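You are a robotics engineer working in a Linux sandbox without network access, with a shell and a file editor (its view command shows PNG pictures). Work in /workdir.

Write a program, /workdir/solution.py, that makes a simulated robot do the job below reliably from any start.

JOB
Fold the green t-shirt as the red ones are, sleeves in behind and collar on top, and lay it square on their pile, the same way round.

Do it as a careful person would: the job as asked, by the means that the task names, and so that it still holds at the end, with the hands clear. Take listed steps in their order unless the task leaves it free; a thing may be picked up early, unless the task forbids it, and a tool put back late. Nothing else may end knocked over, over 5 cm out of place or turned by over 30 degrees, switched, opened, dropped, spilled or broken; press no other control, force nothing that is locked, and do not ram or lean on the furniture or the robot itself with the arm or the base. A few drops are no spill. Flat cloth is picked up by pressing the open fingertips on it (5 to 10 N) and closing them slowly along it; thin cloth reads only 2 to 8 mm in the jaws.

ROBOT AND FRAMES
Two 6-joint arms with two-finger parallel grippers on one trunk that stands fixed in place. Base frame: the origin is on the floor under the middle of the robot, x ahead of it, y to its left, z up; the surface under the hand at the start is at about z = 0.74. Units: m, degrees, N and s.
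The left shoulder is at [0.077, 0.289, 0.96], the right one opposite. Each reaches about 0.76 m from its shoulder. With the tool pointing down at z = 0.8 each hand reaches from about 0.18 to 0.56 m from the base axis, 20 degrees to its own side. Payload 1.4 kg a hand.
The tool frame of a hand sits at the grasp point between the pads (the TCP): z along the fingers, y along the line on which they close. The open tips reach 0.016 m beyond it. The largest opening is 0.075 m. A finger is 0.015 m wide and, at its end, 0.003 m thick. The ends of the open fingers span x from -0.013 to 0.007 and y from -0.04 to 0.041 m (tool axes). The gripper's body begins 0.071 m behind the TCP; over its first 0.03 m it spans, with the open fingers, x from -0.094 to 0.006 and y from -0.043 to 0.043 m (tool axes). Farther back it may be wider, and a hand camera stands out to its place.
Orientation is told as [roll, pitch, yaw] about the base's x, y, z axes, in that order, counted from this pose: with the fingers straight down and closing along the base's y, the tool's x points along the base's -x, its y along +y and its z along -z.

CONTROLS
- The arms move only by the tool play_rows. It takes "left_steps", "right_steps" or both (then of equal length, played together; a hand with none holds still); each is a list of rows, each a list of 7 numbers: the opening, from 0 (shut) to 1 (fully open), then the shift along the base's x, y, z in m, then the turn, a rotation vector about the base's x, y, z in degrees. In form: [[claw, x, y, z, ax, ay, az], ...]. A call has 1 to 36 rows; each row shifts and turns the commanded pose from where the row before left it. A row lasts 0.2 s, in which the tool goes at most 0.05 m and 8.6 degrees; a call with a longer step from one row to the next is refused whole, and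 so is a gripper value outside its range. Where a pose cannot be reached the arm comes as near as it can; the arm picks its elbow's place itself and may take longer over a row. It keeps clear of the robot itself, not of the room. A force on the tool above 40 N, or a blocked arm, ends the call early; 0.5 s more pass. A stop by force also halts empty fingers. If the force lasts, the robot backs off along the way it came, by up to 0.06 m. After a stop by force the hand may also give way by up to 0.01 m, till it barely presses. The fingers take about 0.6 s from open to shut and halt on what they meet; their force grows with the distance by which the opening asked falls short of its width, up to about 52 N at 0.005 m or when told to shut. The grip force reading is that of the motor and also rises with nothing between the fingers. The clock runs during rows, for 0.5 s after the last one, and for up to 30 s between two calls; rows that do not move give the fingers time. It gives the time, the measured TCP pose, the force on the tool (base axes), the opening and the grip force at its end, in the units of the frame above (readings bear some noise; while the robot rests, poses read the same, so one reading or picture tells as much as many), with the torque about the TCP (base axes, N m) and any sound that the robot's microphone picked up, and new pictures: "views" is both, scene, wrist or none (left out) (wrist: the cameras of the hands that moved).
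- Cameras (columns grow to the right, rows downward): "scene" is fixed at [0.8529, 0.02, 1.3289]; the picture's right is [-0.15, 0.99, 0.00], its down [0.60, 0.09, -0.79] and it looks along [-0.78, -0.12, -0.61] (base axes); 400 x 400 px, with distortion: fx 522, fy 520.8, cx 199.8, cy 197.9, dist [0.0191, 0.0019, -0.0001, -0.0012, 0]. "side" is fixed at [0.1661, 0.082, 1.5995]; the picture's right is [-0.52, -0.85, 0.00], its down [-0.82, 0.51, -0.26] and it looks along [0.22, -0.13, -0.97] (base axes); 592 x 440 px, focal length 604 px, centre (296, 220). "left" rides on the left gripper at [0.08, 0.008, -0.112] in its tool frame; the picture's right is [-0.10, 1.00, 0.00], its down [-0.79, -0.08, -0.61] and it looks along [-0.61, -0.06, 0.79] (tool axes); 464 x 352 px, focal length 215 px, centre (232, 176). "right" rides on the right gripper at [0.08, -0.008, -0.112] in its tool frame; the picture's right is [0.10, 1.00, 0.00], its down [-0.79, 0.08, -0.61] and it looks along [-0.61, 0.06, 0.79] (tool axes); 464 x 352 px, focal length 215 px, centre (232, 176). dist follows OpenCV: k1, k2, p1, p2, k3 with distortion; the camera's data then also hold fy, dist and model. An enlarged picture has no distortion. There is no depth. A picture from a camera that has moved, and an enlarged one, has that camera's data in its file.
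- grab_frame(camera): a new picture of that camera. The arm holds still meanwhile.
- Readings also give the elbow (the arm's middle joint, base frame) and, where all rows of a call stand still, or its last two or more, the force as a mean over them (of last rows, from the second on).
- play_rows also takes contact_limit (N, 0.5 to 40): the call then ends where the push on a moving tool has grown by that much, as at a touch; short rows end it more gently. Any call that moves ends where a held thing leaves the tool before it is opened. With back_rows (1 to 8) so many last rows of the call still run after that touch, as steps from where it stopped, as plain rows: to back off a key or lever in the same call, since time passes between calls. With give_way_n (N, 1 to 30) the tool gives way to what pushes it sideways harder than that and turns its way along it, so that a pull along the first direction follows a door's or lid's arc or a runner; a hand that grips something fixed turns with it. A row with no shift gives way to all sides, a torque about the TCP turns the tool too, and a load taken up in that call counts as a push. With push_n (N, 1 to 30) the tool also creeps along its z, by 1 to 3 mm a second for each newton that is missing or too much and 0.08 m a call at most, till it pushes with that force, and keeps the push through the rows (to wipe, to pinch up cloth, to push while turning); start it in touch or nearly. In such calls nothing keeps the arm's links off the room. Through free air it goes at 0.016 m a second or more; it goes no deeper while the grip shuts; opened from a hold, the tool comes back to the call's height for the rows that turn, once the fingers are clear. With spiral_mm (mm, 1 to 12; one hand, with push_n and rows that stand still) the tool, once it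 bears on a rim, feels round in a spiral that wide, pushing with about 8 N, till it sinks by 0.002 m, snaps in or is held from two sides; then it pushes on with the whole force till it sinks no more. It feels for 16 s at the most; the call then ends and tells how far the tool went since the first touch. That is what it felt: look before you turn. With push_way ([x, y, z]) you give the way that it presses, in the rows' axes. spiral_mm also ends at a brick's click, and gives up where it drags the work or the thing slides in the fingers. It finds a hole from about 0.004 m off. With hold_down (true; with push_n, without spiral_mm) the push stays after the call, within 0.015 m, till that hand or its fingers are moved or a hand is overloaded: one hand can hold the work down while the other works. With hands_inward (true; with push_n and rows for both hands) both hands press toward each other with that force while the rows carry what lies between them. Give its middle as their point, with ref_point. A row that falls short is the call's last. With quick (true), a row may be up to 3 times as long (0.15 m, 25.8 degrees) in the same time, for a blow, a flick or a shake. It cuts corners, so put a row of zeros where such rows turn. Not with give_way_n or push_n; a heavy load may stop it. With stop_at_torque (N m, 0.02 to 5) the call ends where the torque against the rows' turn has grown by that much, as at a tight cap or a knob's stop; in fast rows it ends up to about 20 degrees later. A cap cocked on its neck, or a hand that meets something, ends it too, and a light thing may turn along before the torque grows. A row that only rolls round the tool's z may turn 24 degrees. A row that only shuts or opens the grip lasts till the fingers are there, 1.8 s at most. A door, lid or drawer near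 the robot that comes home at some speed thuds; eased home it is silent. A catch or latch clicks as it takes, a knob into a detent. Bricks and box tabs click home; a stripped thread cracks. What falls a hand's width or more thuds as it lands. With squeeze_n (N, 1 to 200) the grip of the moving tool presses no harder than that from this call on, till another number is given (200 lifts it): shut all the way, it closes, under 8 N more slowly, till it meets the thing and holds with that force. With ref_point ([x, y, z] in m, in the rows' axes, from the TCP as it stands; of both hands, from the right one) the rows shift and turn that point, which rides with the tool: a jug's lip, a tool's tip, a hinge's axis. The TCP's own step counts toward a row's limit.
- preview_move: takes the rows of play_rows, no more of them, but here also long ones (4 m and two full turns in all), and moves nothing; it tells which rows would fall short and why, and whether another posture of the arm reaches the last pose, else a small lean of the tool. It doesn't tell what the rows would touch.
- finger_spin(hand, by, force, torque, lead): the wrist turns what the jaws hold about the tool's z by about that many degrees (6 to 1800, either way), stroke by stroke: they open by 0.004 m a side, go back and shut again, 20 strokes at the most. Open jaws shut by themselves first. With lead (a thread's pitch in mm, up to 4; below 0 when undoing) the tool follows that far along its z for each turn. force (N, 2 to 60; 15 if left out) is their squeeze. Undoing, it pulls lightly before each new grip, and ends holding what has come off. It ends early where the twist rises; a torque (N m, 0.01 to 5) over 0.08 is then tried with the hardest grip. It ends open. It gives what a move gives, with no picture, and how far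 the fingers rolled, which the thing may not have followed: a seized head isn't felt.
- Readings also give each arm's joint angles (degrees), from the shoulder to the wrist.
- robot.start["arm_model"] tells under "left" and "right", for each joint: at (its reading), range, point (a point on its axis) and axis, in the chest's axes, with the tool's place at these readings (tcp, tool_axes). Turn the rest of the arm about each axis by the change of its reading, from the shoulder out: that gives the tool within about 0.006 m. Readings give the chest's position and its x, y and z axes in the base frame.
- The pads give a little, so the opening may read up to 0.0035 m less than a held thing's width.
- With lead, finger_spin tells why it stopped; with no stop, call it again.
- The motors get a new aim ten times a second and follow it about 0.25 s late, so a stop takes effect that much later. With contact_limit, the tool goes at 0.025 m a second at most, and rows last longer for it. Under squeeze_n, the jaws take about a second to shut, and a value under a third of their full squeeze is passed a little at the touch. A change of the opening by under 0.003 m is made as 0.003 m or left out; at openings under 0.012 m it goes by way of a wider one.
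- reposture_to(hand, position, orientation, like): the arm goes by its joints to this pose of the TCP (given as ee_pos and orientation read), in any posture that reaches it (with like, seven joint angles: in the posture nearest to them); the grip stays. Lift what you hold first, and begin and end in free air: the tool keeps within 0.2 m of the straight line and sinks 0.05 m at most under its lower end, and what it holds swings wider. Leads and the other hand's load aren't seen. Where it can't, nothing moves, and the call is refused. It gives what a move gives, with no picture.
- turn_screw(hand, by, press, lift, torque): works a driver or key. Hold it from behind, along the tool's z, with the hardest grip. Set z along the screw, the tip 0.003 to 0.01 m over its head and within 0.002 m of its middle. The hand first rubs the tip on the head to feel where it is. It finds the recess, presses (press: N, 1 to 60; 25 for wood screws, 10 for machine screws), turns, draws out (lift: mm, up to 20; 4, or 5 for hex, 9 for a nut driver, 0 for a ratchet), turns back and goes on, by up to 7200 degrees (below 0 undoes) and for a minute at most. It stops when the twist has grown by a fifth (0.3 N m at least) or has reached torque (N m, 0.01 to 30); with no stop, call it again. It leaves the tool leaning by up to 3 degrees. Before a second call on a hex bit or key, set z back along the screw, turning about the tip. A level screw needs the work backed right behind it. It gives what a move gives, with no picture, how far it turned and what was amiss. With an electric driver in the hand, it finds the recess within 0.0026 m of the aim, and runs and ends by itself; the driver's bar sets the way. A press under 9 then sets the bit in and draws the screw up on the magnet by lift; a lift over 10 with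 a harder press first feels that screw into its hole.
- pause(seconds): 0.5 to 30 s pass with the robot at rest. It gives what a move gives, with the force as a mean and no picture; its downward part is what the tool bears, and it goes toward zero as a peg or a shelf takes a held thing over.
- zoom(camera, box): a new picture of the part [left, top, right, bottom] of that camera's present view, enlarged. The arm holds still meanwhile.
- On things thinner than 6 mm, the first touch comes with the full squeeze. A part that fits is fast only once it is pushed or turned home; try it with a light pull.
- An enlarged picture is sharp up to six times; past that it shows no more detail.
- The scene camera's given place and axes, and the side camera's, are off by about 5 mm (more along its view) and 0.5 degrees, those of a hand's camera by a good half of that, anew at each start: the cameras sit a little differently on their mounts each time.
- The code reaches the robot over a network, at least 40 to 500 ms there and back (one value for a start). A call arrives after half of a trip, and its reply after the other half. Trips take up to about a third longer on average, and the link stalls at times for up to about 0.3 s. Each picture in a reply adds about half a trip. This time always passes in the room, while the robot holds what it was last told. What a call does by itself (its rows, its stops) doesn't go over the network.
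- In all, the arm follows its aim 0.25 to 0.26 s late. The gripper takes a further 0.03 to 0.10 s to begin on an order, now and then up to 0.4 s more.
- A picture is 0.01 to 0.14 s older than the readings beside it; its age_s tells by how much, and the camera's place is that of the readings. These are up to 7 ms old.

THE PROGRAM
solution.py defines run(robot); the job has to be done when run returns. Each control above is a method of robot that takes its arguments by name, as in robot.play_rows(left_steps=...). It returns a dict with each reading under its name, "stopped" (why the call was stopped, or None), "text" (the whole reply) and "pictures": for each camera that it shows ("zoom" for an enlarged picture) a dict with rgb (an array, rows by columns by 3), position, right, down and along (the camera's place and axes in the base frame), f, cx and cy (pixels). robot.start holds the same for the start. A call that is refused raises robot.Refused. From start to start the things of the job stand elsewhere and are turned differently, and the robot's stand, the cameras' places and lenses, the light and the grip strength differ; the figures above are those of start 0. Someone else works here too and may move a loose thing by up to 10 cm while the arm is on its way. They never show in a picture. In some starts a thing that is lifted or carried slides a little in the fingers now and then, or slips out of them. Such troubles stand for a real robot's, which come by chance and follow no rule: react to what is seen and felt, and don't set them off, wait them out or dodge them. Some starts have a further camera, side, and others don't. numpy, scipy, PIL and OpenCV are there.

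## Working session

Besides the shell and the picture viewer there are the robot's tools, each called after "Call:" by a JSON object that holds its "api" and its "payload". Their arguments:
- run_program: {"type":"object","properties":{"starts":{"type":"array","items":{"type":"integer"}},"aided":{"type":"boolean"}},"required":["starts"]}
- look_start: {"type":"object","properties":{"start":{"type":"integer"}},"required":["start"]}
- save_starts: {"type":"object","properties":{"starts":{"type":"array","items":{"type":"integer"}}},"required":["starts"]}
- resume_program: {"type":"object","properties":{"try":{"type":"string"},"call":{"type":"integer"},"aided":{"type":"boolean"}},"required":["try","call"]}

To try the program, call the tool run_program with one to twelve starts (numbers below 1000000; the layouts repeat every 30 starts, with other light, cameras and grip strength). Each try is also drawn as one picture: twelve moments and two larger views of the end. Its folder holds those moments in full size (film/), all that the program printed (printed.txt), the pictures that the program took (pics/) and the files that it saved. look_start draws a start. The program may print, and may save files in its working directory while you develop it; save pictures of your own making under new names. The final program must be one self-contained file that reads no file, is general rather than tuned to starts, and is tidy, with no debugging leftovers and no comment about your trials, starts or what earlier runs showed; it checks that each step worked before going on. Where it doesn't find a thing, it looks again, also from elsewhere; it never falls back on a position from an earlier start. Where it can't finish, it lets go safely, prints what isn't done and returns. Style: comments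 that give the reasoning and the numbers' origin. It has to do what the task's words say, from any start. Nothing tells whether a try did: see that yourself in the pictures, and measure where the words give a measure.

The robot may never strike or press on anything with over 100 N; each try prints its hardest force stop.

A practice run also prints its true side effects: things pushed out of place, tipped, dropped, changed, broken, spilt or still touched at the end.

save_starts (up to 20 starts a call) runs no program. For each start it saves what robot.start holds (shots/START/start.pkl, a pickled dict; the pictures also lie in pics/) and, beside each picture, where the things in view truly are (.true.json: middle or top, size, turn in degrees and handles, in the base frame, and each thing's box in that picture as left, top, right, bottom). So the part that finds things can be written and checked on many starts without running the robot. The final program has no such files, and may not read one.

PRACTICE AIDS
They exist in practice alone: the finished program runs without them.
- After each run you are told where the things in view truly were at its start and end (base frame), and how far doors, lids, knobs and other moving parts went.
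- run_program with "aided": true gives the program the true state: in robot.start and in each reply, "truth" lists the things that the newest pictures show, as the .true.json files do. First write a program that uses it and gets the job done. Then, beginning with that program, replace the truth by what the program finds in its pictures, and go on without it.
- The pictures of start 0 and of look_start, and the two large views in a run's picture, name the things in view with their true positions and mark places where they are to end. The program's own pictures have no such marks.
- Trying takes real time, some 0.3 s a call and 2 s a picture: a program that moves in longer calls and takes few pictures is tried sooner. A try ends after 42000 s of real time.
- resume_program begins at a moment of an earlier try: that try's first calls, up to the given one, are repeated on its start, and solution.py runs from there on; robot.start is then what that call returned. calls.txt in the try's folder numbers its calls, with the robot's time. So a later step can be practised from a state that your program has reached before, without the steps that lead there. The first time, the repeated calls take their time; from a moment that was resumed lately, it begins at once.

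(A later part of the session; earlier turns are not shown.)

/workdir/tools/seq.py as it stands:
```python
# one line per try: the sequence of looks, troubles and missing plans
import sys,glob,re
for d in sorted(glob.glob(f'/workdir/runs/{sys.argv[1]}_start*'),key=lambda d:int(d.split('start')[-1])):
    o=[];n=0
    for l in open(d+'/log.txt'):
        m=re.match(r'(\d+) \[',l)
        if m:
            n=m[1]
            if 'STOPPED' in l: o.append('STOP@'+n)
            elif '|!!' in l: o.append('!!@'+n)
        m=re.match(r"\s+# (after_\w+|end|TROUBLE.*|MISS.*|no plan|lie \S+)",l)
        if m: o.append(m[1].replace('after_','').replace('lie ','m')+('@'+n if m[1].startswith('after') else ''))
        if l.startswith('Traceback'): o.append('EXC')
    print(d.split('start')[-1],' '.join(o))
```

```bash
cd /workdir; cat src/c_rig.py; cat src/a_arm.py
```

```text
# ---------------------------------------------------------------- moving

# The platform that bears the arms: its front, top and half width, and how far each ball
# of `body` must keep from it. These are the bounds at which preview_move objects.
PLATFORM = np.array([0.175, 0.93, 0.45])
PLATFORM_MARGINS = np.array([0.025, 0, 0, 0.072, 0, 0, 0, 0, 0.016, 0.072, 0.05, 0.05, 0.05, 0])
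WRIST_TURN = 105    # the last joint's range, less what its offset may take
CLEAR = 0.02        # the gap between the arms below which the robot may refuse to go on
PARKED = np.array([-5, -5, 95, 80, 90, 0], float)      # high, drawn in, before its own shoulder


def stance(yaw, lean):
    """Tool axes for fingers closing across `yaw`, their tips swung toward `lean` by its length in degrees."""
    return Rotation.from_rotvec([lean[1], -lean[0], 0], degrees=True).as_matrix() @ rz(yaw) @ DOWN


class Rig:
    """The robot with its calibration. Postures (q) are joint readings;
    poses are the true place of the fingertips and the tool's true axes."""

    def __init__(self, robot):
        self.robot, self.reply = robot, robot.start
        self.calibration = Calibration()
        self.shift = {hand: np.zeros(3) for hand in HANDS}
        self.aim = {hand: self.posture(hand) for hand in HANDS}     # what the motors were last told
        self.doubt = 0                                              # how far off that may be
        self.grip = {hand: float(self.width(hand) > 0.02) for hand in HANDS}
        self.mounts = {hand: self.mount(hand, robot.start["pictures"][hand]) for hand in HANDS}
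        self.walls = []     # pairs of a point on the wall and its normal into the room
        self.block = None   # the pile's Box and the height of its top

    def posture(self, hand):
        return np.delete(self.reply[hand + "_joint angles"], 2)

    def width(self, hand):
        return self.reply[hand + "_gripper_width"]

    def holds(self, hand):
        """Shut fingers read 0 with nothing between them, and 1 mm or more with a single hem."""
        return self.grip[hand] == 0 and self.width(hand) > 0.0006

    def pose(self, hand, q=None):
        q = self.posture(hand) if q is None else q
        p, R = forward(hand, q + self.calibration.offset(hand, q))
        return p + R @ TIP + self.shift[hand], R

    def tip(self, hand, q=None):
        return self.pose(hand, q)[0]

    def allowed(self, hand, q):
        """Inside the joints' ranges, short of the straight elbow (where small steps
        swing the joints), off the robot's own platform, the table and the pile, and 3 cm off the walls."""
        if (q < LOW + 2.5).any() or (q > HIGH - 2.5).any() or q[2] < 33:
            return False
        centres, radii = body(hand, q)
        beyond = (np.c_[centres[:, 0], centres[:, 2], np.abs(centres[:, 1])] - PLATFORM)[:len(PLATFORM_MARGINS)]
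        beyond[8, 1] += 0.06    # the camera is let closer to the platform's top
        if (norm(beyond.clip(0)) + beyond.max(1).clip(None, 0) < PLATFORM_MARGINS).any():
            return False
        if (centres[3:, 2] - radii[3:]).min() < min(TABLE, centres[0, 2]):
            return False
        if self.block and ((self.block[0].depth(centres) > -radii) & (centres[:, 2] - radii < self.block[1]))[3:].any():
            return False
        return self.off_walls(centres, radii) > 0.03

    def off_walls(self, centres, radii):
        return min((((centres[:, :2] - point) @ normal - radii).min() for point, normal in self.walls), default=1)

    def solve(self, hand, p, R, bend=0):
        """The posture for a true pose, with the elbow at `bend` or more; or None."""
        q = inverse(hand, p - R @ TIP - self.shift[hand], R)
        if q is None:
            return None
        q = q - self.calibration.offset(hand, q)
        return q if q[2] >= bend and self.allowed(hand, q) else None

    def least_tilt(self, hand, p, axes, least, most, bend=0):
        """The least tilt for which `axes(tilt)` can be had at p, with its posture."""
        step = 8
        for tilt in np.r_[np.arange(least, most, step), most]:
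            q = self.solve(hand, p, axes(tilt), bend)
            if q is not None:
                while tilt > least and step > 1:
                    step /= 2
                    less = self.solve(hand, p, axes(tilt - step), bend)
                    tilt, q = (tilt, q) if less is None else (tilt - step, less)
                return tilt, q
        return None, None

    def reach(self, hand, p, yaw, lean=(0, 0)):
        """A posture for carrying, or None. `yaw` and `lean` are kept as far as the arm allows:
        far off the tips have to swing outward, and close to the robot inward. High up, where the
        hands move fast, the elbow stays bent if it can: a straight one makes friction read as force."""
        bends = (46, 0) if p[2] > TABLE + 0.2 else (0,)
        q = self.solve(hand, p, stance(yaw, lean), bends[0])
        if q is not None:
            return q
        out = heading(p - SHOULDER[hand])
        twist = np.clip(yaw - out, -WRIST_TURN, WRIST_TURN)
        for less, share, bend, most in itertools.product((0, 25), (1, 0.6, 0) if any(lean) else (0,), bends, (110, -30)):
            yaw, swing = out + twist - less * np.sign(twist), way(out) * np.sign(most)
            q = self.least_tilt(hand, p, lambda tilt: stance(yaw, np.multiply(lean, share) + tilt * swing), 0, abs(most), bend)[1]
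            if q is not None:
                return q
        return None

    def calibrate(self, views):
        count = self.calibration.fit(views)
        self.shift = {hand: self.calibration.shift(hand) for hand in HANDS}
        return count

    def mount(self, hand, picture):
        """Where a picture puts the camera, in the axes of the hand as it was last read."""
        p, R = forward(hand, self.posture(hand))
        return R.T @ (picture["position"] - p)

    def view(self, camera):
        """A picture is older than the place given with it, so it only counts once the hand has come to rest."""
        for _ in range(4):
            picture = self.robot.grab_frame(camera=camera)["pictures"][camera]
            if camera not in HANDS or norm(self.mount(camera, picture) - self.mounts[camera]) < 0.003:
                break
            trace("moving", camera, self.mount(camera, picture) - self.mounts[camera])
            self.reply = self.robot.pause(seconds=0.5)
        view = self.calibration.place(View(camera, picture, self.posture(camera) if camera in HANDS else None))
        for hand in set(HANDS) - {camera}:
            view.hide(*body(hand, self.posture(hand)))
        return view

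    def rows(self, hand, postures, grips):
        poses = [forward(hand, q) for q in (self.aim[hand], *postures)]
        return [[float(grip), *(p1 - p0).tolist(), *Rotation.from_matrix(R1 @ R0.T).as_rotvec(degrees=True).tolist()]
                for (p0, R0), (p1, R1), grip in zip(poses, poses[1:], grips)]

    def play(self, postures, grips=None):
        """Plays one row for each posture (hand -> list). Rows are steps, so one that falls short
        leaves the aim that much in doubt; past 12 mm in all, going on could end in a blow.
        A hand that has lost its cloth goes on; one that has met something does not."""
        count, first = len(next(iter(postures.values()))), 0
        grips = {hand: np.broadcast_to((grips or {}).get(hand, self.grip[hand]), count) for hand in postures}
        while first < count:
            last = min(first + 36, count)
            steps = {hand + "_steps": self.rows(hand, postures[hand][first:last], grips[hand][first:last]) for hand in postures}
            rows = np.vstack(list(steps.values()))
            length = max(norm(rows[:, 1:4]).max() / 0.0495, norm(rows[:, 4:]).max() / 8.5)
            if length > 3:
                raise Trouble("a step is too long")
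            self.reply = self.robot.play_rows(quick=bool(length > 1), **steps)
            text, stopped = self.reply["text"], self.reply["stopped"]
            cut = re.search(r"(?:out of reach|stopped).*?row (\d+)", text)
            first = first + max(1, int(cut[1])) if cut else last
            self.doubt += sum(float(short) + 0.002 for short in re.findall(r"short by ([\d.]+) m", text))
            for hand in postures:
                self.aim[hand] = self.posture(hand) if stopped else postures[hand][first - 1]
                self.grip[hand] = float(grips[hand][first - 1])
            if re.search("force|blocked", str(stopped)) or self.doubt > 0.012:
                raise Trouble("an arm was held up on its way")

    def reset(self, postures):
        """Sends the arms to postures outright and not in steps, so that their aim is known again."""
        for hand, q in postures.items():
            p, R = forward(hand, q)
            self.reply = self.robot.reposture_to(hand=hand, position=p.tolist(), like=np.insert(q, 2, 0).tolist(),
                                                 orientation=Rotation.from_matrix(R @ DOWN).as_euler("xyz", degrees=True).tolist())
            self.aim[hand] = self.posture(hand) if self.reply["stopped"] else q
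            trace("reset", hand, self.posture(hand) - q)
        self.doubt = 0

    def shove(self, rises, grip=None):
        """Moves hands (hand -> m) straight up or down, from wherever they are."""
        count = max(3, math.ceil(max(map(abs, rises.values())) / 0.02))
        self.grip.update({} if grip is None else dict.fromkeys(rises, grip))
        self.reply = self.robot.play_rows(**{hand + "_steps": [[self.grip[hand], 0, 0, float(rise) / count, 0, 0, 0]] * count
                                             for hand, rise in rises.items()})

    def lag(self, hand):
        """How far the fingertips are from where they were told to be."""
        return self.tip(hand, self.aim[hand]) - self.tip(hand)

    def spaced(self, routes, speed):
        """Routes (hand -> equally many postures) cut into rows at about `speed` m/s.
        The joints go straight from posture to posture, so they stay in their ranges."""
        if any(q is None for route in routes.values() for q in route):
            raise Trouble("a place on the way is out of reach")
        routes = {hand: np.array([self.aim[hand], *route]) for hand, route in routes.items()}
        knots = np.arange(len(next(iter(routes.values()))))
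        fine = np.linspace(0, knots[-1], 4 * knots[-1] + 1)
        rows = np.full(len(fine) - 1, 1e-4)
        for hand, route in routes.items():
            poses = [forward(hand, q) for q in np.array([np.interp(fine, knots, joint) for joint in route.T]).T]
            tips = np.array([p + R @ TIP for p, R in poses]) + self.shift[hand]
            shift, sinks = norm(np.diff(tips, axis=0)), -np.diff(tips[:, 2])
            # The last centimetres above the table go slowly, since a touch at over 3 cm/s is a knock.
            rows = np.maximum(rows, sinks / (0.2 * (0.03 + 3 * (tips[1:, 2] - TABLE - 0.005).clip(0))))
            turns = Rotation.from_matrix([R for _, R in poses])
            turn = np.degrees((turns[1:] * turns[:-1].inv()).magnitude())
            rows = np.maximum(rows, np.maximum(shift / (0.2 * speed), turn / min(20, max(8, 45 * speed))))
        clock = np.r_[0, np.cumsum(rows)]
        stops = np.interp(np.linspace(0, clock[-1], math.ceil(clock[-1]) + 1)[1:], clock, fine)
        return {hand: list(np.array([np.interp(stops, knots, joint) for joint in route.T]).T)
                for hand, route in routes.items()}

    def move(self, routes, speed=0.24, grips=None, rest=0):
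        self.play({hand: path + path[-1:] * rest for hand, path in self.spaced(routes, speed).items()}, grips)

    def keep_clear(self, routes, start=None):
        """Whether the arms keep clear of each other and of the walls along the routes."""
        def room(both):
            return min(gap(dict(zip(HANDS, both))), *(self.off_walls(*body(*arm)) for arm in zip(HANDS, both)))
        count = len(next(iter(routes.values())))
        start = dict(self.aim, **(start or {}))
        knots = np.stack([[start[hand], *routes.get(hand, [start[hand]] * count)] for hand in HANDS], 1)
        least = min(CLEAR, room(knots[0]) - 1e-6)
        return all(room(both) >= least for a, b in zip(knots, knots[1:])
                   for both in np.linspace(a, b, math.ceil(np.abs(b - a).max() / 12) + 1)[1:])

    def travel(self, goals, grips=None, rest=0):
        """Takes empty hands to postures: straight, one after the other, or by way of parking."""
        if self.doubt and not any(self.holds(hand) for hand in HANDS):
            self.reset(dict(self.aim))
        goals = dict(self.aim, **goals)
        ways = {}
        for hand, goal in goals.items():
            here, halfway = self.aim[hand], [(self.aim[hand] + goal) / 2]
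            ways[hand] = [halfway + [goal], [goal, goal], [here, goal]] + [[PARKED, goal]] * (not self.holds(hand))
        for picks in sorted(itertools.product(*(range(len(ways[hand])) for hand in HANDS)), key=sum):
            routes = {hand: ways[hand][pick] for hand, pick in zip(HANDS, picks)}
            routes = {hand: route for hand, route in routes.items() if np.abs(np.array(route) - self.aim[hand]).max() > 0}
            if not routes:
                return
            if self.keep_clear(routes):
                return self.move(routes, 0.45, grips, rest)
        raise Trouble("the arms are in each other's way")
import itertools
import math
import re

import cv2
import numpy as np
from scipy.ndimage import gaussian_filter1d
from scipy.spatial.transform import Rotation

TABLE = 0.74        # height of the table top, as the task gives it
HANDS = ("left", "right")
SIDE = {"left": 1, "right": -1}
OTHER = {"left": "right", "right": "left"}


class Trouble(Exception):
    """A step did not work; the text says which."""


class Miss(Trouble):
    """The cloth was not taken up. It lies as it did, and the hands are above it."""


# ---------------------------------------------------------------- geometry

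def rx(deg):
    c, s = math.cos(math.radians(deg)), math.sin(math.radians(deg))
    return np.array([[1, 0, 0], [0, c, -s], [0, s, c]])


def ry(deg):
    c, s = math.cos(math.radians(deg)), math.sin(math.radians(deg))
    return np.array([[c, 0, s], [0, 1, 0], [-s, 0, c]])


def rz(deg):
    c, s = math.cos(math.radians(deg)), math.sin(math.radians(deg))
    return np.array([[c, -s, 0], [s, c, 0], [0, 0, 1]])


def turned(points, deg):
    """Points in the plane, turned about the origin."""
    return np.asarray(points, float) @ rz(deg)[:2, :2].T


def heading(v):
    return math.degrees(math.atan2(v[1], v[0]))


def way(deg):
    return turned([1, 0], deg)


def wrap(deg, period=360):
    return (deg + period / 2) % period - period / 2


def norm(v):
    return np.linalg.norm(v, axis=-1)


def unit(v):
    return v / (norm(v)[..., None] + 1e-12)


def at(xy, z):
    return np.array([xy[0], xy[1], z])


# ---------------------------------------------------------------- the arms
# Link sizes and joint ranges are those of robot.start["arm_model"], with its
# empty third joint left out. Both arms are alike but for the joints' signs.

LOW = np.array([-148, -88, 2, -88, 2, -118])
HIGH = np.array([173, 118, 175, 88, 178, 118])
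UPPER_ARM = 0.264
FOREARM = np.array([0.245, 0, 0.06])
WRIST = 0.074
TOOL = np.array([0.044, 0, 0.1663])     # from the wrist's centre to the TCP
FLANGE = np.array([[0, 0, 1], [0, 1, 0], [-1, 0, 0]])
TIP = np.array([-0.003, 0, 0.016])      # from the TCP to the middle of the fingertips
CAMERA = np.array([0.08, 0, -0.112])    # from the TCP to the hand's camera
DOWN = np.diag([-1, 1, -1])             # tool axes with the fingers straight down
SHOULDER = {hand: np.array([0.06, 0.3 * SIDE[hand], 0.96]) for hand in HANDS}


def chain(hand, q):
    """Shoulder, elbow, both wrist joints and TCP, and the tool's axes."""
    R = rz(-SIDE[hand] * q[0])
    shoulder = SHOULDER[hand] + 0.02 * R[:, 0]
    R = R @ ry(q[1])
    elbow = shoulder + UPPER_ARM * R[:, 2]
    R = R @ ry(q[2] - 90)
    wrist = elbow + R @ FOREARM
    R = R @ ry(q[3])
    centre = wrist + WRIST * R[:, 0]
    R = R @ rz(SIDE[hand] * (q[4] - 90)) @ rx(-SIDE[hand] * q[5]) @ FLANGE
    return np.array([shoulder, elbow, wrist, centre, centre + R @ TOOL]), R


def forward(hand, q):
    joints, R = chain(hand, q)
    return joints[-1], R


def inverse(hand, p, R):
    """Joint angles (elbow up) for a tool pose; None where the arm is too short."""
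    w = p - R @ TOOL - SHOULDER[hand]
    azimuth = heading(w)
    M = rz(-azimuth) @ R @ FLANGE.T
    pitch = (math.atan2(-M[2, 0], M[0, 0]) + math.pi / 2) % math.tau - math.pi / 2
    out = math.hypot(w[0], w[1]) - 0.02 - WRIST * math.cos(pitch)
    up = w[2] + WRIST * math.sin(pitch)
    d, fore = math.hypot(out, up), math.hypot(*FOREARM)
    if not 0.03 < d < UPPER_ARM + fore:
        return None
    lift = math.atan2(out, up) - math.acos((UPPER_ARM**2 + d * d - fore**2) / (2 * UPPER_ARM * d))
    bend = math.acos((d * d - UPPER_ARM**2 - fore**2) / (2 * UPPER_ARM * fore))
    bend += math.atan2(FOREARM[2], FOREARM[0])
    s = SIDE[hand]
    return np.degrees([-s * math.radians(azimuth), lift, bend, pitch - lift - bend + math.pi / 2,
                       math.pi / 2 + s * math.asin(max(-1, min(1, M[1, 0]))),
                       -s * math.atan2(-M[1, 2], M[1, 1])])


def lever(hand, q):
    """How hard the arm's own weight turns each joint, about 1 at full stretch."""
    (shoulder, elbow, wrist, _, tcp), R = chain(hand, q)
    out = rz(-SIDE[hand] * q[0])[:, 0]
    mass = tcp - R @ [0.044, 0, 0.09]
    return np.array([0, (mass + 0.5 * elbow - 1.5 * shoulder) @ out / 0.5, (mass - elbow) @ out / 0.3,
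                     (mass - wrist) @ out / 0.15, math.cos(math.radians(q[4])), 0])


# Balls (tool axes, radius) round the fingers, the housing and the camera.
GRIPPER_BALLS = np.array([
    [0, 0, 0.01, 0.02], [0, 0.035, -0.045, 0.018], [0, -0.035, -0.045, 0.018], [-0.044, 0, -0.11, 0.054],
    [-0.005, 0.045, -0.09, 0.02], [-0.005, -0.045, -0.09, 0.02], [-0.085, 0.045, -0.095, 0.011],
    [-0.085, -0.045, -0.095, 0.011], [0.085, 0, -0.12, 0.025]])


def body(hand, q):
    """Balls (centres, radii) that cover the gripper, the wrist, the arm back to
    the shoulder and, last, the motor that stands out from the wrist."""
    (shoulder, elbow, wrist, centre, tcp), R = chain(hand, q)
    motor = centre + 0.065 * rz(-SIDE[hand] * q[0]) @ ry(q[1] + q[2] + q[3] - 90)[:, 2]
    arm = [centre, *np.linspace(wrist, elbow, 5), *np.linspace(elbow, shoulder, 5)[1:], motor]
    return np.vstack([tcp + GRIPPER_BALLS[:, :3] @ R.T, arm]), np.r_[GRIPPER_BALLS[:, 3], [0.06] * 10, 0.028]


def gap(postures):
    """The least distance between the two arms."""
    (a, a_radii), (b, b_radii) = (body(hand, postures[hand]) for hand in HANDS)
    return (norm(a[:, None] - b) - a_radii[:, None] - b_radii).min()


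def strain(hand, q, force):
    """How far beyond q the motors must aim for the fingertips to push with `force`.
    The joints are springs: 80 N m a radian in the arm, 10 in the wrist."""
    def tip(q):
        p, R = forward(hand, q)
        return p + R @ TIP
    travel = np.array([tip(q + step) - tip(q) for step in np.eye(6) * 0.01]) / math.radians(0.01)
    return np.degrees(travel @ force / [80, 80, 80, 10, 10, 10])
```

```bash
cd /workdir; grep -v '^[TR] ' runs/021_start33/log.txt | cut -c1-220 | grep -n -i -B6 -A6 "stop" | head -60; python3 tools/seq.py 021 | cut -c1-400
```

```text
137-90 [0.0|1263] grab_frame
138-91 [0.0|1264] grab_frame
139-   # hover {'left': (array([-0., -0.]), np.float64(0.03518607396070883)), 'right': (array([-0.004,  0.002]), np.float64(0.03333962075808461))} {'left': array([-0.   ,  0.004, -0.   ]), 'right': array([0.   , 0.003, 0.001
140-92 [113.6|1345] play_rows l15:[ 0.29  -0.059  0.758] F[-1.3, -0.5, 9.7] w0.0023 r15:[ 0.554 -0.148  0.758] F[10.3, 2.4, 9.0] w0.004
141-   T {'own_corners': [[0.284, 0.204, 0.768], [0.282, -0.07, 0.742], [0.554, -0.17, 0.746], [0.623, 0.251, 0.75]], 'neck': [0.685, 0.026, 0.742], 'top_z': 0.769}
142-   # pinched {'left': (array([ 0.289, -0.063,  0.746]), array([ 0.281, -0.05 ]), 30, 0.0, 0.0023), 'right': (array([ 0.556, -0.137,  0.745]), array([ 0.558, -0.135]), 92, 13.0, 0.004)}
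143:93 [115.9|1409] play_rows l13:[0.488 0.071 0.951] F[-0.6, 0.3, 0.5] w0.0 r13:[ 0.624 -0.165  0.996] F[1.1, -0.2, 0.3] w0.0036 |!! stopped in row 7 (left hand): the held thing left the tool; the commanded pose is now the 
144-   T {'own_corners': [[0.374, -0.018, 0.761], [0.511, -0.052, 0.76], [0.615, -0.181, 0.98], [0.7, 0.113, 0.746]], 'neck': [0.736, -0.129, 0.794], 'top_z': 0.999}
145-94 [117.9|1456] play_rows l6:[0.739 0.198 1.151] F[-10.6, 0.8, -2.9] w0.0 r6:[ 0.738 -0.14   1.209] F[2.7, 1.3, 3.7] w0.0036
146-   T {'own_corners': [[0.762, -0.114, 0.761], [0.722, -0.075, 0.923], [0.743, -0.14, 1.191], [0.82, -0.047, 0.801]], 'neck': [0.799, -0.18, 1.022], 'top_z': 1.232}
147-   # stretch 0.34 0.333 [0.0, 0.0036]
148-95 [121.9|1549] play_rows l17:[0.294 0.201 0.764] F[1.8, -0.8, -1.6] w0.0 r17:[ 0.243 -0.132  0.767] F[1.5, 0.7, -0.2] w0.0036
149-   T {'own_corners': [[0.597, -0.19, 0.741], [0.513, -0.094, 0.741], [0.221, -0.141, 0.761], [0.67, -0.06, 0.747]], 'neck': [0.463, -0.188, 0.75], 'top_z': 0.788}
1 start@56 m0.29 spread@76 m0.59 hem@87 m1.42 side@98 m1.23 over@109 m0.83 strip@122 half@135 pile@162 nudge@171
5 start@56 m0.28 spread@76 m0.62 hem@87 m1.25 side@101 m1.29 over@113 m0.85 strip@126 half@139 pile@168 nudge@177
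27 start@60 m0.27 spread@81 m0.61 hem@92 m1.0 side@103 m1.18 over@116 m0.74 strip@131 half@144 pile@173 nudge@182 nudge@191
32 start@60 m0.27 spread@81 m0.77 MISS the cloth isn't where it was seen spread@89 m0.76 side@100 m0.79 MISS the cloth isn't where it was seen side@106 m0.58 no plan no plan MISS the cloth isn't where it was seen side@113 m0.79 side@124 m1.0 MISS the cloth isn't where it was seen side@130 m0.53 MISS the cloth isn't where it was seen side@136 m0.87 side@148 m0.83 MISS the fingers missed the cloth s
33 start@56 m0.27 spread@77 m0.62 hem@88 m1.17 STOP@93 side@99 m0.3 spread@120 m0.85 side@132 m0.81 over@143 m0.82 strip@156 no plan no plan half@169 pile@194 nudge@203 m0.34
34 start@56 m0.29 spread@77 m0.63 hem@89 m1.29 side@100 m1.34 over@111 m0.87 strip@124 no plan half@137 pile@164 nudge@173
38 start@56 m0.28 spread@76 m0.58 hem@87 m0.93 side@97 m1.25 over@108 m0.85 strip@121 half@134 pile@159 nudge@168
39 start@56 m0.27 spread@77 m0.67 hem@88 m1.26 side@100 m1.16 over@112 m0.87 strip@125 half@138 pile@165 nudge@174
47 start@56 m0.27 spread@76 m0.75 hem@87 m1.23 side@98 m1.03 over@112 m0.84 strip@127 half@140 pile@167 nudge@176 nudge@185
48 start@58 m0.28 spread@79 m0.38 hem@95 m1.02 no plan side@106 m0.84 over@118 m0.88 strip@131 half@144 pile@173
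49 start@56 m0.27 spread@80 m0.63 hem@94 m1.27 side@109 m1.21 over@121 m0.87 strip@134 half@147 pile@170 nudge@179
56 start@56 m0.3 spread@76 m0.72 hem@87 m1.38 side@98 m1.03 over@109 m0.77 strip@122 half@135 pile@162 nudge@171
```

```bash
cd /workdir; grep -v '^[TR] ' runs/021_start32/log.txt | cut -c1-200 | grep -v '^ *$' | head -120; ls runs/021_start32 | head -80
```

```text
   T {'own_corners': [[0.451, -0.218, 0.742], [0.456, -0.26, 0.742], [0.525, -0.348, 0.741], [0.413, -0.246, 0.751]], 'neck': [0.454, -0.211, 0.743], 'top_z': 0.816}
1 [1.1|2] reposture_to
   # reset left [-0.1  0.3 -0.4 -0.4  0.1  0.1]
2 [2.3|3] reposture_to
   # reset right [ 0.  -0.2  0.2 -0.3 -0.5 -0.1]
3 [3.5|5] play_rows l2:[0.321 0.19  0.999] F[0.5, 0.1, 1.3] w0.0295 r2:[ 0.32  -0.19   0.999] F[-1.0, -1.1, -0.7] w0.0297
4 [0.0|5] grab_frame
5 [0.0|6] grab_frame
6 [5.0|8] play_rows l3:[0.399 0.164 0.959] F[-3.7, 1.2, -2.3] w0.0295 r3:[ 0.4   -0.164  0.957] F[-2.6, -0.4, -1.0] w0.0297
7 [0.0|9] grab_frame
8 [0.0|9] grab_frame
9 [7.1|12] play_rows l6:[0.413 0.176 1.112] F[2.0, -1.1, -0.5] w0.0295 r6:[ 0.413 -0.176  1.112] F[7.9, -1.0, 5.0] w0.0297
10 [0.0|12] grab_frame
11 [0.0|13] grab_frame
12 [8.7|15] play_rows l3:[0.483 0.229 1.006] F[2.1, -0.8, 1.9] w0.0295 r3:[ 0.485 -0.226  1.009] F[9.9, -0.1, 4.0] w0.0297
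13 [0.0|15] grab_frame
14 [0.0|16] grab_frame
15 [10.3|17] play_rows l3:[0.474 0.262 1.029] F[-1.8, -1.2, -1.1] w0.0295 r3:[ 0.474 -0.262  1.03 ] F[0.9, -0.3, -0.9] w0.0297
16 [0.0|18] grab_frame
17 [0.0|18] grab_frame
18 [12.1|20] play_rows l4:[0.326 0.379 1.014] F[7.2, 2.3, 3.5] w0.0295 r4:[ 0.331 -0.38   1.015] F[-0.2, -0.1, -2.6] w0.0297
19 [0.0|21] grab_frame
20 [0.0|21] grab_frame
21 [13.9|23] play_rows l4:[0.3   0.3   1.079] F[-4.0, -0.1, -5.8] w0.0295 r4:[ 0.305 -0.3    1.08 ] F[0.8, -0.4, 1.9] w0.0297
22 [0.0|24] grab_frame
23 [0.0|24] grab_frame
24 [15.8|26] play_rows l5:[0.552 0.23  0.961] F[1.9, -0.5, 2.4] w0.0295 r5:[ 0.549 -0.234  0.958] F[-1.5, -0.1, 0.3] w0.0297
25 [0.0|27] grab_frame
26 [0.0|27] grab_frame
27 [17.5|29] play_rows l4:[0.41  0.261 0.917] F[2.2, -1.0, 0.4] w0.0295 r4:[ 0.411 -0.262  0.917] F[2.8, 1.4, -0.5] w0.0297
28 [0.0|29] grab_frame
29 [0.0|30] grab_frame
30 [19.2|32] play_rows l4:[0.409 0.273 1.108] F[-0.6, 0.2, -2.1] w0.0295 r4:[ 0.411 -0.274  1.106] F[-0.5, -0.8, -0.6] w0.0297
31 [0.0|32] grab_frame
32 [0.0|33] grab_frame
33 [20.7|35] play_rows l3:[0.456 0.352 1.096] F[-0.2, -0.5, 0.9] w0.0295 r3:[ 0.454 -0.356  1.096] F[-2.9, -0.8, -1.7] w0.0297
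34 [0.0|35] grab_frame
35 [0.0|36] grab_frame
36 [22.2|38] play_rows l3:[0.485 0.266 1.01 ] F[-1.7, 0.4, -0.9] w0.0295 r3:[ 0.487 -0.267  1.012] F[-3.2, -0.4, -1.6] w0.0297
37 [0.0|38] grab_frame
38 [0.0|39] grab_frame
39 [24.3|42] play_rows l6:[0.418 0.426 0.98 ] F[-7.2, -1.8, -4.0] w0.0295 r6:[ 0.418 -0.424  0.982] F[5.0, -0.9, 2.1] w0.0297
   R top [0.51, -0.731] -89.0
   R low [0.52, -0.727] -91.0
40 [0.0|42] grab_frame
41 [0.0|43] grab_frame
42 [26.0|45] play_rows l4:[0.3   0.192 1.028] F[0.5, -1.1, -2.0] w0.0295 r4:[ 0.299 -0.195  1.028] F[-1.1, -1.1, -1.1] w0.0297
43 [0.0|45] grab_frame
44 [0.0|46] grab_frame
45 [0.0|47] grab_frame
46 [0.0|48] grab_frame
47 [39.2|110] play_rows l6:[ 0.379 -0.087  1.124] F[-1.4, 1.3, -2.0] w0.0295 r6:[ 0.472 -0.45   1.218] F[-1.2, -0.4, -1.7] w0.0297
48 [0.0|111] grab_frame
49 [0.0|112] grab_frame
   # room 1610 {'left': array([-0.012,  0.002,  0.011]), 'right': array([-0.007, -0.   ,  0.007])} {'centre': array([ 0.688, -0.372]), 'yaw': 0, 'size': array([0.792, 1.112])} {'centre': array([ 0.506
50 [43.0|120] play_rows l7:[0.42  0.077 0.837] F[3.4, -2.8, 0.9] w0.0295 r7:[ 0.247 -0.455  1.038] F[3.9, -2.2, 2.1] w0.0297
51 [44.0|122] play_rows l2:[0.421 0.075 0.781] F[-0.5, 0.2, 2.5] w0.0295
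52 [46.6|126] play_rows l10:[0.421 0.074 0.758] F[0.5, -0.3, 7.9] w0.0295
   # touch left [0.422 0.068] 0 0.006132450904959286
53 [47.6|129] play_rows l2:[0.421 0.077 0.837] F[-1.8, 0.4, -1.3] w0.0295
54 [49.9|133] play_rows l8:[0.251 0.454 1.037] F[3.8, 3.5, 3.6] w0.0295 r8:[ 0.418 -0.007  0.841] F[-7.9, -5.9, -0.3] w0.0297
55 [50.9|135] play_rows r2:[ 0.42  -0.011  0.785] F[-1.0, -0.7, 0.4] w0.0297
56 [53.5|141] play_rows r10:[ 0.421 -0.011  0.757] F[-2.7, -0.9, 6.3] w0.0297
   # touch right [ 0.422 -0.004] 0 0.00211296681039419
57 [54.5|143] play_rows r2:[ 0.419 -0.014  0.834] F[-2.1, -1.7, -2.5] w0.0297
   # variant 11 {'root': 1, 'flap': {'left': (0.005, 0.015), 'right': (0.015, 0.02)}, 'lean': 25, 'sleeve': ['shoulder', 'cuff'], 'drop': 0.06, 'over': 0.105, 'lift': ([0, 0.03, 0.12, 0.2, 0.3, 0.42],
58 [57.5|150] play_rows l10:[ 0.384 -0.119  1.108] F[-1.0, -0.3, -1.5] w0.0295 r10:[ 0.4   -0.474  1.228] F[0.8, -1.0, 0.4] w0.0297
59 [0.0|150] grab_frame
60 [0.0|151] grab_frame
   # after_start 2 0.0354
   # lie 0.27 66 0.035
61 [60.6|158] play_rows l9:[0.245 0.455 1.035] F[-0.5, -2.5, -2.5] w0.0295 r9:[ 0.435 -0.192  0.837] F[0.6, -0.2, 0.4] w0.0297
62 [0.0|159] grab_frame
   # hover {'right': (array([-0.002, -0.   ]), np.float64(0.04091822911237886))} {'right': array([-0.001, -0.002, -0.004])}
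63 [64.4|251] play_rows r15:[ 0.434 -0.193  0.754] F[1.6, -0.3, 10.0] w0.0035
   T {'own_corners': [[0.45, -0.22, 0.741], [0.456, -0.26, 0.742], [0.525, -0.348, 0.741], [0.413, -0.245, 0.75]], 'neck': [0.451, -0.216, 0.741], 'top_z': 0.81}
   # pinched {'right': (array([ 0.437, -0.192,  0.741]), array([ 0.436, -0.194]), -77, 0.0, 0.0035)}
64 [66.8|333] play_rows r9:[0.508 0.028 1.25 ] F[-6.1, -4.1, -8.5] w0.0032
   T {'own_corners': [[0.522, -0.013, 0.898], [0.526, 0.056, 0.866], [0.561, 0.077, 0.995], [0.471, 0.004, 1.086]], 'neck': [0.513, 0.059, 1.221], 'top_z': 1.263}
65 [69.6|403] play_rows r11:[ 0.298 -0.342  0.853] F[7.2, -1.6, -0.5] w0.003
   T {'own_corners': [[0.449, -0.158, 0.742], [0.461, -0.068, 0.745], [0.465, -0.172, 0.778], [0.317, -0.311, 0.744]], 'neck': [0.288, -0.337, 0.795], 'top_z': 0.858}
66 [72.0|467] play_rows l8:[ 0.472 -0.011  1.146] F[-3.7, 0.6, -1.7] w0.0295
   T {'own_corners': [[0.449, -0.158, 0.742], [0.461, -0.068, 0.745], [0.464, -0.172, 0.778], [0.317, -0.311, 0.744]], 'neck': [0.287, -0.336, 0.794], 'top_z': 0.858}
67 [0.0|470] grab_frame
68 [73.4|505] play_rows l3:[0.507 0.069 1.203] F[-2.4, -0.1, -2.7] w0.0295
69 [0.0|509] grab_frame
   # trail 2 0.0415
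70 [76.2|581] play_rows l9:[ 0.457 -0.064  0.839] F[-1.9, 1.4, -0.6] w0.0295
71 [0.0|585] grab_frame
   # hover {'left': (array([-0.   , -0.006]), np.float64(0.033858891650526024))} {'left': array([-0.   ,  0.   , -0.004])}
72 [79.9|688] play_rows l15:[ 0.46  -0.07   0.756] F[-9.1, 6.4, 9.1] w0.002
   T {'own_corners': [[0.449, -0.158, 0.742], [0.46, -0.071, 0.753], [0.464, -0.171, 0.777], [0.317, -0.311, 0.744]], 'neck': [0.287, -0.336, 0.794], 'top_z': 0.858}
   # pinched {'left': (array([ 0.456, -0.088,  0.746]), array([ 0.454, -0.087]), -110, 36.0, 0.002)}
73 [82.8|773] play_rows l11:[0.672 0.101 1.091] F[-8.7, 3.2, -4.6] w0.002 r11:[ 0.665 -0.249  1.098] F[-13.7, 0.4, -6.5] w0.003
   T {'own_corners': [[0.768, -0.061, 0.862], [0.662, 0.105, 1.102], [0.726, -0.011, 1.036], [0.669, -0.304, 0.957]], 'neck': [0.666, -0.237, 1.074], 'top_z': 1.128}
   # stretch 0.342 0.341 [0.002, 0.003]
74 [83.7|795] play_rows l1:[0.673 0.112 1.089] F[8.4, -3.2, 2.6] w0.002 r1:[ 0.666 -0.257  1.095] F[-11.7, 1.8, -6.9] w0.003
   T {'own_corners': [[0.746, -0.058, 0.856], [0.663, 0.115, 1.1], [0.725, -0.019, 1.032], [0.689, -0.326, 0.956]], 'neck': [0.671, -0.236, 1.072], 'top_z': 1.125}
   # stretch 0.372 0.36 [0.002, 0.003]
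75 [84.5|817] play_rows l1:[0.671 0.124 1.091] F[-12.5, 2.7, -6.2] w0.002 r1:[ 0.665 -0.269  1.093] F[-11.3, 2.1, -6.7] w0.003
   T {'own_corners': [[0.742, -0.051, 0.871], [0.66, 0.127, 1.102], [0.719, -0.036, 1.033], [0.698, -0.322, 0.954]], 'neck': [0.675, -0.239, 1.075], 'top_z': 1.131}
   # stretch 0.402 0.385 [0.002, 0.003]
76 [85.3|841] play_rows l1:[0.671 0.136 1.093] F[-12.7, 2.2, -6.6] w0.002 r1:[ 0.665 -0.279  1.094] F[-9.1, 2.3, -4.6] w0.003
   T {'own_corners': [[0.74, -0.044, 0.881], [0.66, 0.138, 1.104], [0.719, -0.04, 1.05], [0.723, -0.312, 0.96]], 'neck': [0.667, -0.245, 1.077], 'top_z': 1.135}
   # stretch 0.432 0.406 [0.002, 0.003]
77 [88.3|960] play_rows l12:[0.299 0.132 0.764] F[3.1, -2.1, -1.4] w0.002 r12:[ 0.294 -0.273  0.763] F[3.5, 0.0, -0.7] w0.0027
   T {'own_corners': [[0.554, -0.024, 0.75], [0.295, 0.134, 0.762], [0.421, -0.047, 0.764], [0.452, -0.325, 0.748]], 'neck': [0.291, -0.238, 0.749], 'top_z': 0.78}
78 [90.3|1000] play_rows l7:[0.281 0.139 0.874] F[-0.8, -0.3, -4.9] w0.03 r7:[ 0.273 -0.275  0.871] F[0.8, -0.7, -2.7] w0.0297
   T {'own_corners': [[0.554, -0.023, 0.747], [0.29, 0.135, 0.746], [0.42, -0.049, 0.763], [0.453, -0.325, 0.748]], 'neck': [0.289, -0.234, 0.749], 'top_z': 0.777}
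79 [92.2|1005] play_rows l6:[0.35  0.026 1.109] F[-3.1, 9.2, -6.6] w0.03 r6:[ 0.364 -0.252  1.224] F[-2.3, 4.3, -6.6] w0.0297
80 [0.0|1006] grab_frame
81 [0.0|1007] grab_frame
   # after_spread 2 0.0893
   # lie 0.77 -120 0.089
   # side -0.66 [ 0.553 -0.018] [ 0.449 -0.331] 0.325
   # lane [ 0.272 -0.076] 0 0.48
82 [95.4|1015] play_rows l7:[ 0.53  -0.003  0.831] F[11.4, -4.1, 0.8] w0.041 r7:[ 0.443 -0.33   0.841] F[-1.3, 0.0, 1.4] w0.0297
83 [0.0|1016] grab_frame
84 [0.0|1016] grab_frame
   # hover {'left': (array([-0.028,  0.038]), np.float64(0.019365404142522857)), 'right': (array([0.004, 0.012]), np.float64(0.03990296645636515))} {'left': array([ 0.002, -0.004,  0.003]), 'right': a
calls.txt
film
film.png
log.txt
pics
printed.txt
solution.py
tr_049_room.pkl
tr_060_after_start.pkl
tr_062_hover.pkl
tr_069_trail.pkl
tr_071_hover.pkl
tr_081_after_spread.pkl
tr_084_hover.pkl
tr_089_after_spread.pkl
tr_092_hover.pkl
tr_100_after_side.pkl
tr_103_hover.pkl
tr_106_after_side.pkl
tr_110_hover.pkl
tr_113_after_side.pkl
tr_116_hover.pkl
tr_124_after_side.pkl
tr_127_hover.pkl
tr_130_after_side.pkl
tr_133_hover.pkl
tr_136_after_side.pkl
tr_139_hover.pkl
tr_148_after_side.pkl
tr_151_hover.pkl
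tr_156_after_side.pkl
tr_159_hover.pkl
tr_167_after_side.pkl
tr_170_hover.pkl
tr_173_after_side.pkl
tr_175_hover.pkl
tr_178_after_side.pkl
tr_181_hover.pkl
tr_190_after_over.pkl
tr_193_hover.pkl
tr_196_after_over.pkl
tr_198_hover.pkl
tr_205_trail.pkl
tr_207_hover.pkl
```

```bash
cd /workdir; awk '/^81 /,0' runs/021_start32/log.txt | grep -v grab_frame | cut -c1-190 | sed "s/np.float64//g; s/array//g; s/'own_corners'://" | head -110
```

```text
   # after_spread 2 0.0893
   # lie 0.77 -120 0.089
   # side -0.66 [ 0.553 -0.018] [ 0.449 -0.331] 0.325
   # lane [ 0.272 -0.076] 0 0.48
82 [95.4|1015] play_rows l7:[ 0.53  -0.003  0.831] F[11.4, -4.1, 0.8] w0.041 r7:[ 0.443 -0.33   0.841] F[-1.3, 0.0, 1.4] w0.0297
   # hover {'left': (([-0.028,  0.038]), (0.019365404142522857)), 'right': (([0.004, 0.012]), (0.03990296645636515))} {'left': ([ 0.002, -0.004,  0.003]), 
   # MISS the cloth isn't where it was seen
85 [97.6|1021] play_rows l6:[0.344 0.025 1.111] F[-3.5, 6.4, -6.5] w0.03 r6:[ 0.366 -0.256  1.221] F[-0.1, 1.2, -1.8] w0.0297
   # moving left [-0.001 -0.001  0.003]
87 [98.9|1024] pause
   # after_spread 2 0.0897
   # lie 0.76 -120 0.09
   # side -0.67 [ 0.556 -0.019] [ 0.447 -0.331] 0.325
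   # lane [ 0.272 -0.076] 0 0.48
90 [101.9|1033] play_rows l7:[ 0.528 -0.01   0.84 ] F[6.7, -2.8, 2.4] w0.049 r7:[ 0.442 -0.33   0.834] F[-0.9, -0.8, 0.6] w0.0377
   # hover {'left': (([-0.028,  0.02 ]), (0.02508456581991994)), 'right': (([0.002, 0.014]), (0.03948219116545537))} {'left': ([-0.001, -0.   , -0.006]), '
93 [106.4|1130] play_rows l15:[ 0.524 -0.011  0.754] F[-1.6, 0.7, 8.3] w0.0037 r15:[ 0.446 -0.318  0.757] F[1.8, 0.7, 10.1] w0.0035
   T { [[0.53, -0.036, 0.748], [0.293, 0.135, 0.747], [0.428, -0.048, 0.764], [0.462, -0.32, 0.742]], 'neck': [0.287, -0.232, 0.747], 'top_z': 0.775}
   # pinched {'left': (([ 0.528, -0.025,  0.744]), ([ 0.533, -0.025]), -64, 27.0, 0.0037), 'right': (([ 0.451, -0.317,  0.741]), ([ 0.449, -0.317]), -1, 0.0, 0.0035)}
94 [109.5|1210] play_rows l12:[0.745 0.089 1.147] F[-0.6, -1.1, 0.1] w0.0035 r12:[ 0.744 -0.24   1.205] F[2.7, 1.4, 2.7] w0.0035
   T { [[0.739, 0.075, 1.178], [0.78, 0.114, 0.885], [0.782, -0.142, 0.771], [0.744, -0.235, 1.238]], 'neck': [0.798, -0.267, 0.986], 'top_z': 1.245}
   # stretch 0.34 0.324 [0.0035, 0.0035]
95 [110.5|1229] play_rows l1:[0.746 0.096 1.136] F[-12.1, 1.0, -3.8] w0.0035 r1:[ 0.744 -0.245  1.203] F[-1.6, 2.0, -1.7] w0.0035
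   T { [[0.741, 0.081, 1.167], [0.773, 0.102, 0.871], [0.744, -0.134, 0.771], [0.745, -0.239, 1.235]], 'neck': [0.776, -0.262, 0.98], 'top_z': 1.241}
   # stretch 0.37 0.337 [0.0035, 0.0035]
96 [114.5|1331] play_rows l17:[0.305 0.09  0.766] F[-1.0, 1.0, 1.5] w0.0035 r17:[ 0.242 -0.24   0.761] F[2.9, 0.8, 0.6] w0.0035
   T { [[0.312, 0.072, 0.746], [0.54, 0.132, 0.745], [0.648, -0.168, 0.744], [0.258, -0.234, 0.746]], 'neck': [0.423, -0.293, 0.742], 'top_z': 0.769}
97 [116.6|1377] play_rows l7:[0.289 0.097 0.874] F[-0.3, 1.2, -3.1] w0.0485 r7:[ 0.226 -0.246  0.871] F[0.3, -0.1, -1.8] w0.0375
   T { [[0.271, 0.1, 0.7], [0.539, 0.133, 0.743], [0.648, -0.168, 0.744], [0.272, -0.225, 0.62]], 'neck': [0.421, -0.293, 0.742], 'top_z': 0.757}
98 [118.8|1408] play_rows l8:[0.347 0.023 1.104] F[0.5, -2.4, 0.0] w0.0305 r8:[ 0.365 -0.251  1.223] F[-0.6, -0.2, -2.5] w0.0305
   T { [[0.274, 0.1, 0.699], [0.539, 0.133, 0.743], [0.648, -0.168, 0.744], [0.279, -0.225, 0.619]], 'neck': [0.421, -0.293, 0.742], 'top_z': 0.757}
   # after_side 2 0.1224
   # lie 0.79 -84 0.122
   # side -0.99 [0.541 0.134] [ 0.579 -0.21 ] 0.335
   # lane [ 0.272 -0.076] 0 0.48
101 [122.5|1418] play_rows l9:[0.524 0.129 0.839] F[5.2, -2.0, 1.0] w0.0415 r9:[ 0.573 -0.217  0.84 ] F[4.3, -0.1, 2.1] w0.0415
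   # hover {'left': (([-0.032,  0.018]), (0.02360017561369998)), 'right': (([-0.004,  0.004]), (0.02067967650363045))} {'left': ([ 0.001, -0.003, -0.002]),
   # MISS the cloth isn't where it was seen
104 [125.3|1424] play_rows l9:[0.346 0.023 1.1  ] F[-1.8, 2.9, -5.2] w0.0305 r9:[ 0.364 -0.254  1.217] F[-2.5, 2.9, -5.7] w0.0305
   # after_side 2 0.15
   # lie 0.58 -84 0.15
   # no plan {'left': ([0.296, 0.084]), 'right': ([0.555, 0.082])}
   # no plan {'left': ([0.555, 0.082]), 'right': ([0.296, 0.084])}
107 [129.8|1435] play_rows l11:[0.245 0.456 1.04 ] F[0.0, 0.5, 2.1] w0.0305 r11:[ 0.676 -0.234  0.839] F[12.1, -1.0, 0.8] w0.0375
   # moving right [0.003 0.002 0.001]
109 [131.0|1438] pause
   # hover {'right': (([-0.04, -0.04]), (0.07090133883544948))} {'right': ([0.001, 0.   , 0.   ])}
   # MISS the cloth isn't where it was seen
111 [134.0|1445] play_rows l11:[0.346 0.023 1.107] F[-4.3, 9.1, -7.6] w0.0305 r11:[ 0.367 -0.254  1.222] F[-0.9, 0.6, -1.6] w0.0305
   # after_side 2 0.1226
   # lie 0.79 -84 0.123
   # side -0.96 [0.542 0.136] [ 0.579 -0.209] 0.335
   # lane [ 0.272 -0.076] 0 0.48
114 [137.5|1455] play_rows l9:[0.528 0.12  0.841] F[-2.9, 0.8, 0.6] w0.0485 r9:[ 0.572 -0.215  0.842] F[10.3, 2.0, 0.7] w0.0415
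   # hover {'left': (([-0.004, -0.002]), (0.03637662755065596)), 'right': (([-0.   ,  0.002]), (0.020593312829403354))} {'left': ([-0.003,  0.002, -0.006])
117 [141.6|1521] play_rows l15:[0.52  0.121 0.755] F[-3.7, 1.8, 8.7] w0.0035 r15:[ 0.568 -0.212  0.755] F[-8.8, -1.2, 8.2] w0.0037
   T { [[0.273, 0.102, 0.706], [0.525, 0.133, 0.749], [0.648, -0.177, 0.748], [0.277, -0.222, 0.623]], 'neck': [0.424, -0.295, 0.742], 'top_z': 0.764}
   # pinched {'left': (([0.519, 0.114, 0.74 ]), ([0.522, 0.112]), -129, 0.0, 0.0035), 'right': (([ 0.575, -0.204,  0.74 ]), ([ 0.579, -0.207]), 37, 14.0, 0.0037)}
118 [144.2|1591] play_rows l10:[0.748 0.096 1.147] F[-14.7, 3.5, -3.0] w0.0032 r10:[ 0.739 -0.246  1.206] F[8.9, 1.2, 4.3] w0.0035
   T { [[0.735, 0.068, 0.889], [0.743, 0.106, 1.162], [0.773, -0.2, 1.237], [0.778, -0.237, 0.817]], 'neck': [0.729, -0.313, 1.064], 'top_z': 1.254}
   # stretch 0.35 0.338 [0.0032, 0.0035]
119 [145.0|1613] play_rows l1:[0.749 0.101 1.141] F[6.3, -4.0, 2.3] w0.0032 r1:[ 0.741 -0.251  1.202] F[-5.2, 1.4, -2.4] w0.0035
   T { [[0.73, 0.068, 0.881], [0.745, 0.11, 1.156], [0.772, -0.202, 1.231], [0.721, -0.23, 0.814]], 'neck': [0.747, -0.315, 1.06], 'top_z': 1.249}
   # stretch 0.38 0.346 [0.0032, 0.0035]
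120 [149.0|1736] play_rows l17:[0.313 0.096 0.763] F[1.2, -0.4, 3.4] w0.003 r17:[ 0.243 -0.247  0.763] F[3.9, 0.5, -1.0] w0.0035
   T { [[0.557, 0.043, 0.742], [0.318, 0.101, 0.752], [0.308, -0.251, 0.749], [0.584, -0.279, 0.748]], 'neck': [0.326, -0.328, 0.742], 'top_z': 0.767}
121 [151.1|1790] play_rows l7:[0.292 0.106 0.871] F[3.2, -4.0, -1.5] w0.0483 r7:[ 0.226 -0.25   0.87 ] F[-0.2, -0.4, -2.8] w0.0415
   T { [[0.557, 0.043, 0.742], [0.278, 0.11, 0.724], [0.267, -0.177, 0.568], [0.581, -0.282, 0.748]], 'neck': [0.322, -0.327, 0.742], 'top_z': 0.757}
122 [153.3|1823] play_rows l8:[0.348 0.024 1.108] F[-0.4, 2.8, -1.9] w0.0302 r8:[ 0.362 -0.253  1.224] F[0.2, 1.4, -3.0] w0.0295
   T { [[0.557, 0.043, 0.742], [0.278, 0.11, 0.724], [0.274, -0.177, 0.567], [0.581, -0.282, 0.748]], 'neck': [0.322, -0.327, 0.742], 'top_z': 0.757}
   # after_side 2 0.1169
   # lie 1.0 -102 0.117
   # turn_over? 0.0074 [0.96, 0.88] 0.366 {'left': ([0.528, 0.039]), 'right': ([ 0.429, -0.313])}
   # lane [ 0.317 -0.076] 0 0.39
125 [156.5|1832] play_rows l8:[0.52  0.049 0.842] F[-9.3, 6.0, 0.0] w0.0413 r8:[ 0.431 -0.313  0.832] F[2.6, -0.4, 0.4] w0.0295
   # hover {'left': (([-0.03 ,  0.012]), (0.028947039924416496)), 'right': (([-0.002,  0.004]), (0.021593691737594067))} {'left': ([-0.   , -0.003, -0.005]
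   # MISS the cloth isn't where it was seen
128 [159.1|1837] play_rows l8:[0.347 0.023 1.098] F[-2.1, 5.8, -7.4] w0.0302 r8:[ 0.369 -0.252  1.221] F[-1.3, 1.0, -2.4] w0.0295
   # after_side 2 0.1327
   # lie 0.53 -90 0.133
   # turn_over? 0.0043 [0.92, 0.65] 0.381 {'left': ([0.551, 0.015]), 'right': ([ 0.499, -0.363])}
   # side 0.35 [0.586 0.02 ] [ 0.602 -0.329] 0.325
   # lane [ 0.272 -0.076] 0 0.48
131 [162.6|1846] play_rows l8:[0.561 0.018 0.837] F[8.5, -5.4, 2.0] w0.0483 r8:[ 0.594 -0.332  0.839] F[2.5, -1.8, 2.1] w0.0375
   # hover {'left': (([-0.04,  0.04]), (0.04936765894246892)), 'right': (([-0.04,  0.04]), (0.05370740840495043))} {'left': ([-0.003, -0.001, -0.004]), 'ri
   # MISS the cloth isn't where it was seen
134 [165.4|1852] play_rows l8:[0.348 0.025 1.1  ] F[2.7, -4.7, 2.6] w0.0302 r8:[ 0.366 -0.251  1.221] F[-1.0, 2.0, -2.9] w0.0295
   # after_side 2 0.1212
   # lie 0.87 -102 0.121
   # turn_over? 0.0068 [0.95, 0.77] 0.372 {'left': ([0.536, 0.031]), 'right': ([ 0.442, -0.329])}
   # side 0.34 [0.572 0.037] [ 0.577 -0.293] 0.325
   # lane [ 0.272 -0.076] 0 0.48
137 [169.2|1862] play_rows l10:[0.542 0.017 0.842] F[5.3, -4.1, 1.3] w0.0483 r10:[ 0.572 -0.29   0.837] F[9.3, -0.1, 1.1] w0.0445
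   # hover {'left': (([-0.004,  0.014]), (0.030371402896665067)), 'right': (([-0.014,  0.022]), (0.025768485014931786))} {'left': ([-0.002,  0.005, -0.008]
140 [173.1|1926] play_rows l15:[0.536 0.036 0.754] F[-9.6, 7.1, 9.8] w0.0037 r15:[ 0.568 -0.289  0.756] F[11.1, -0.4, 7.8] w0.0027
   T { [[0.557, 0.042, 0.756], [0.282, 0.115, 0.733], [0.272, -0.19, 0.575], [0.567, -0.285, 0.743]], 'neck': [0.339, -0.327, 0.742], 'top_z': 0.765}
   # pinched {'left': (([0.545, 0.035, 0.745]), ([0.546, 0.035]), 31, 36.0, 0.0037), 'right': (([ 0.573, -0.292,  0.741]), ([ 0.577, -0.293]), -67, 11.0, 0.0027)}
141 [176.1|2004] play_rows l11:[0.745 0.091 1.149] F[0.3, -0.5, 3.4] w0.0035 r11:[ 0.742 -0.243  1.206] F[-5.5, 0.1, -1.7] w0.0025
   T { [[0.746, 0.097, 1.186], [0.785, 0.142, 0.902], [0.755, -0.165, 0.76], [0.743, -0.235, 1.219]], 'neck': [0.767, -0.286, 0.991], 'top_z': 1.222}
   # stretch 0.34 0.338 [0.0035, 0.0025]
142 [177.0|2027] play_rows l1:[0.747 0.101 1.138] F[12.9, -3.5, 2.1] w0.0035 r1:[ 0.741 -0.249  1.206] F[-2.3, 1.4, -0.6] w0.0025
   T { [[0.75, 0.106, 1.172], [0.797, 0.125, 0.884], [0.722, -0.163, 0.764], [0.742, -0.239, 1.218]], 'neck': [0.775, -0.271, 0.99], 'top_z': 1.221}
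   # stretch 0.37 0.356 [0.0035, 0.0025]
143 [177.8|2046] play_rows l1:[0.743 0.107 1.143] F[-5.0, -2.0, -2.5] w0.0035 r1:[ 0.741 -0.258  1.204] F[-2.4, 1.8, -1.2] w0.0025
   T { [[0.747, 0.111, 1.178], [0.777, 0.124, 0.886], [0.732, -0.124, 0.772], [0.742, -0.247, 1.216]], 'neck': [0.743, -0.259, 0.986], 'top_z': 1.218}
   # stretch 0.4 0.368 [0.0035, 0.0025]
144 [181.8|2143] play_rows l17:[0.307 0.101 0.767] F[4.7, -2.6, 0.0] w0.0035 r17:[ 0.241 -0.252  0.762] F[-1.2, -0.8, 1.7] w0.0025
   T { [[0.325, 0.104, 0.745], [0.521, 0.163, 0.742], [0.666, -0.118, 0.744], [0.239, -0.243, 0.749]], 'neck': [0.453, -0.261, 0.742], 'top_z': 0.769}
145 [183.9|2190] play_rows l7:[0.286 0.109 0.873] F[-0.4, 0.8, -1.9] w0.049 r7:[ 0.224 -0.256  0.87 ] F[-1.5, 0.1, -2.9] w0.0452
   T { [[0.272, 0.111, 0.683], [0.521, 0.163, 0.742], [0.666, -0.118, 0.744], [0.262, -0.213, 0.65]], 'neck': [0.451, -0.261, 0.742], 'top_z': 0.767}
```

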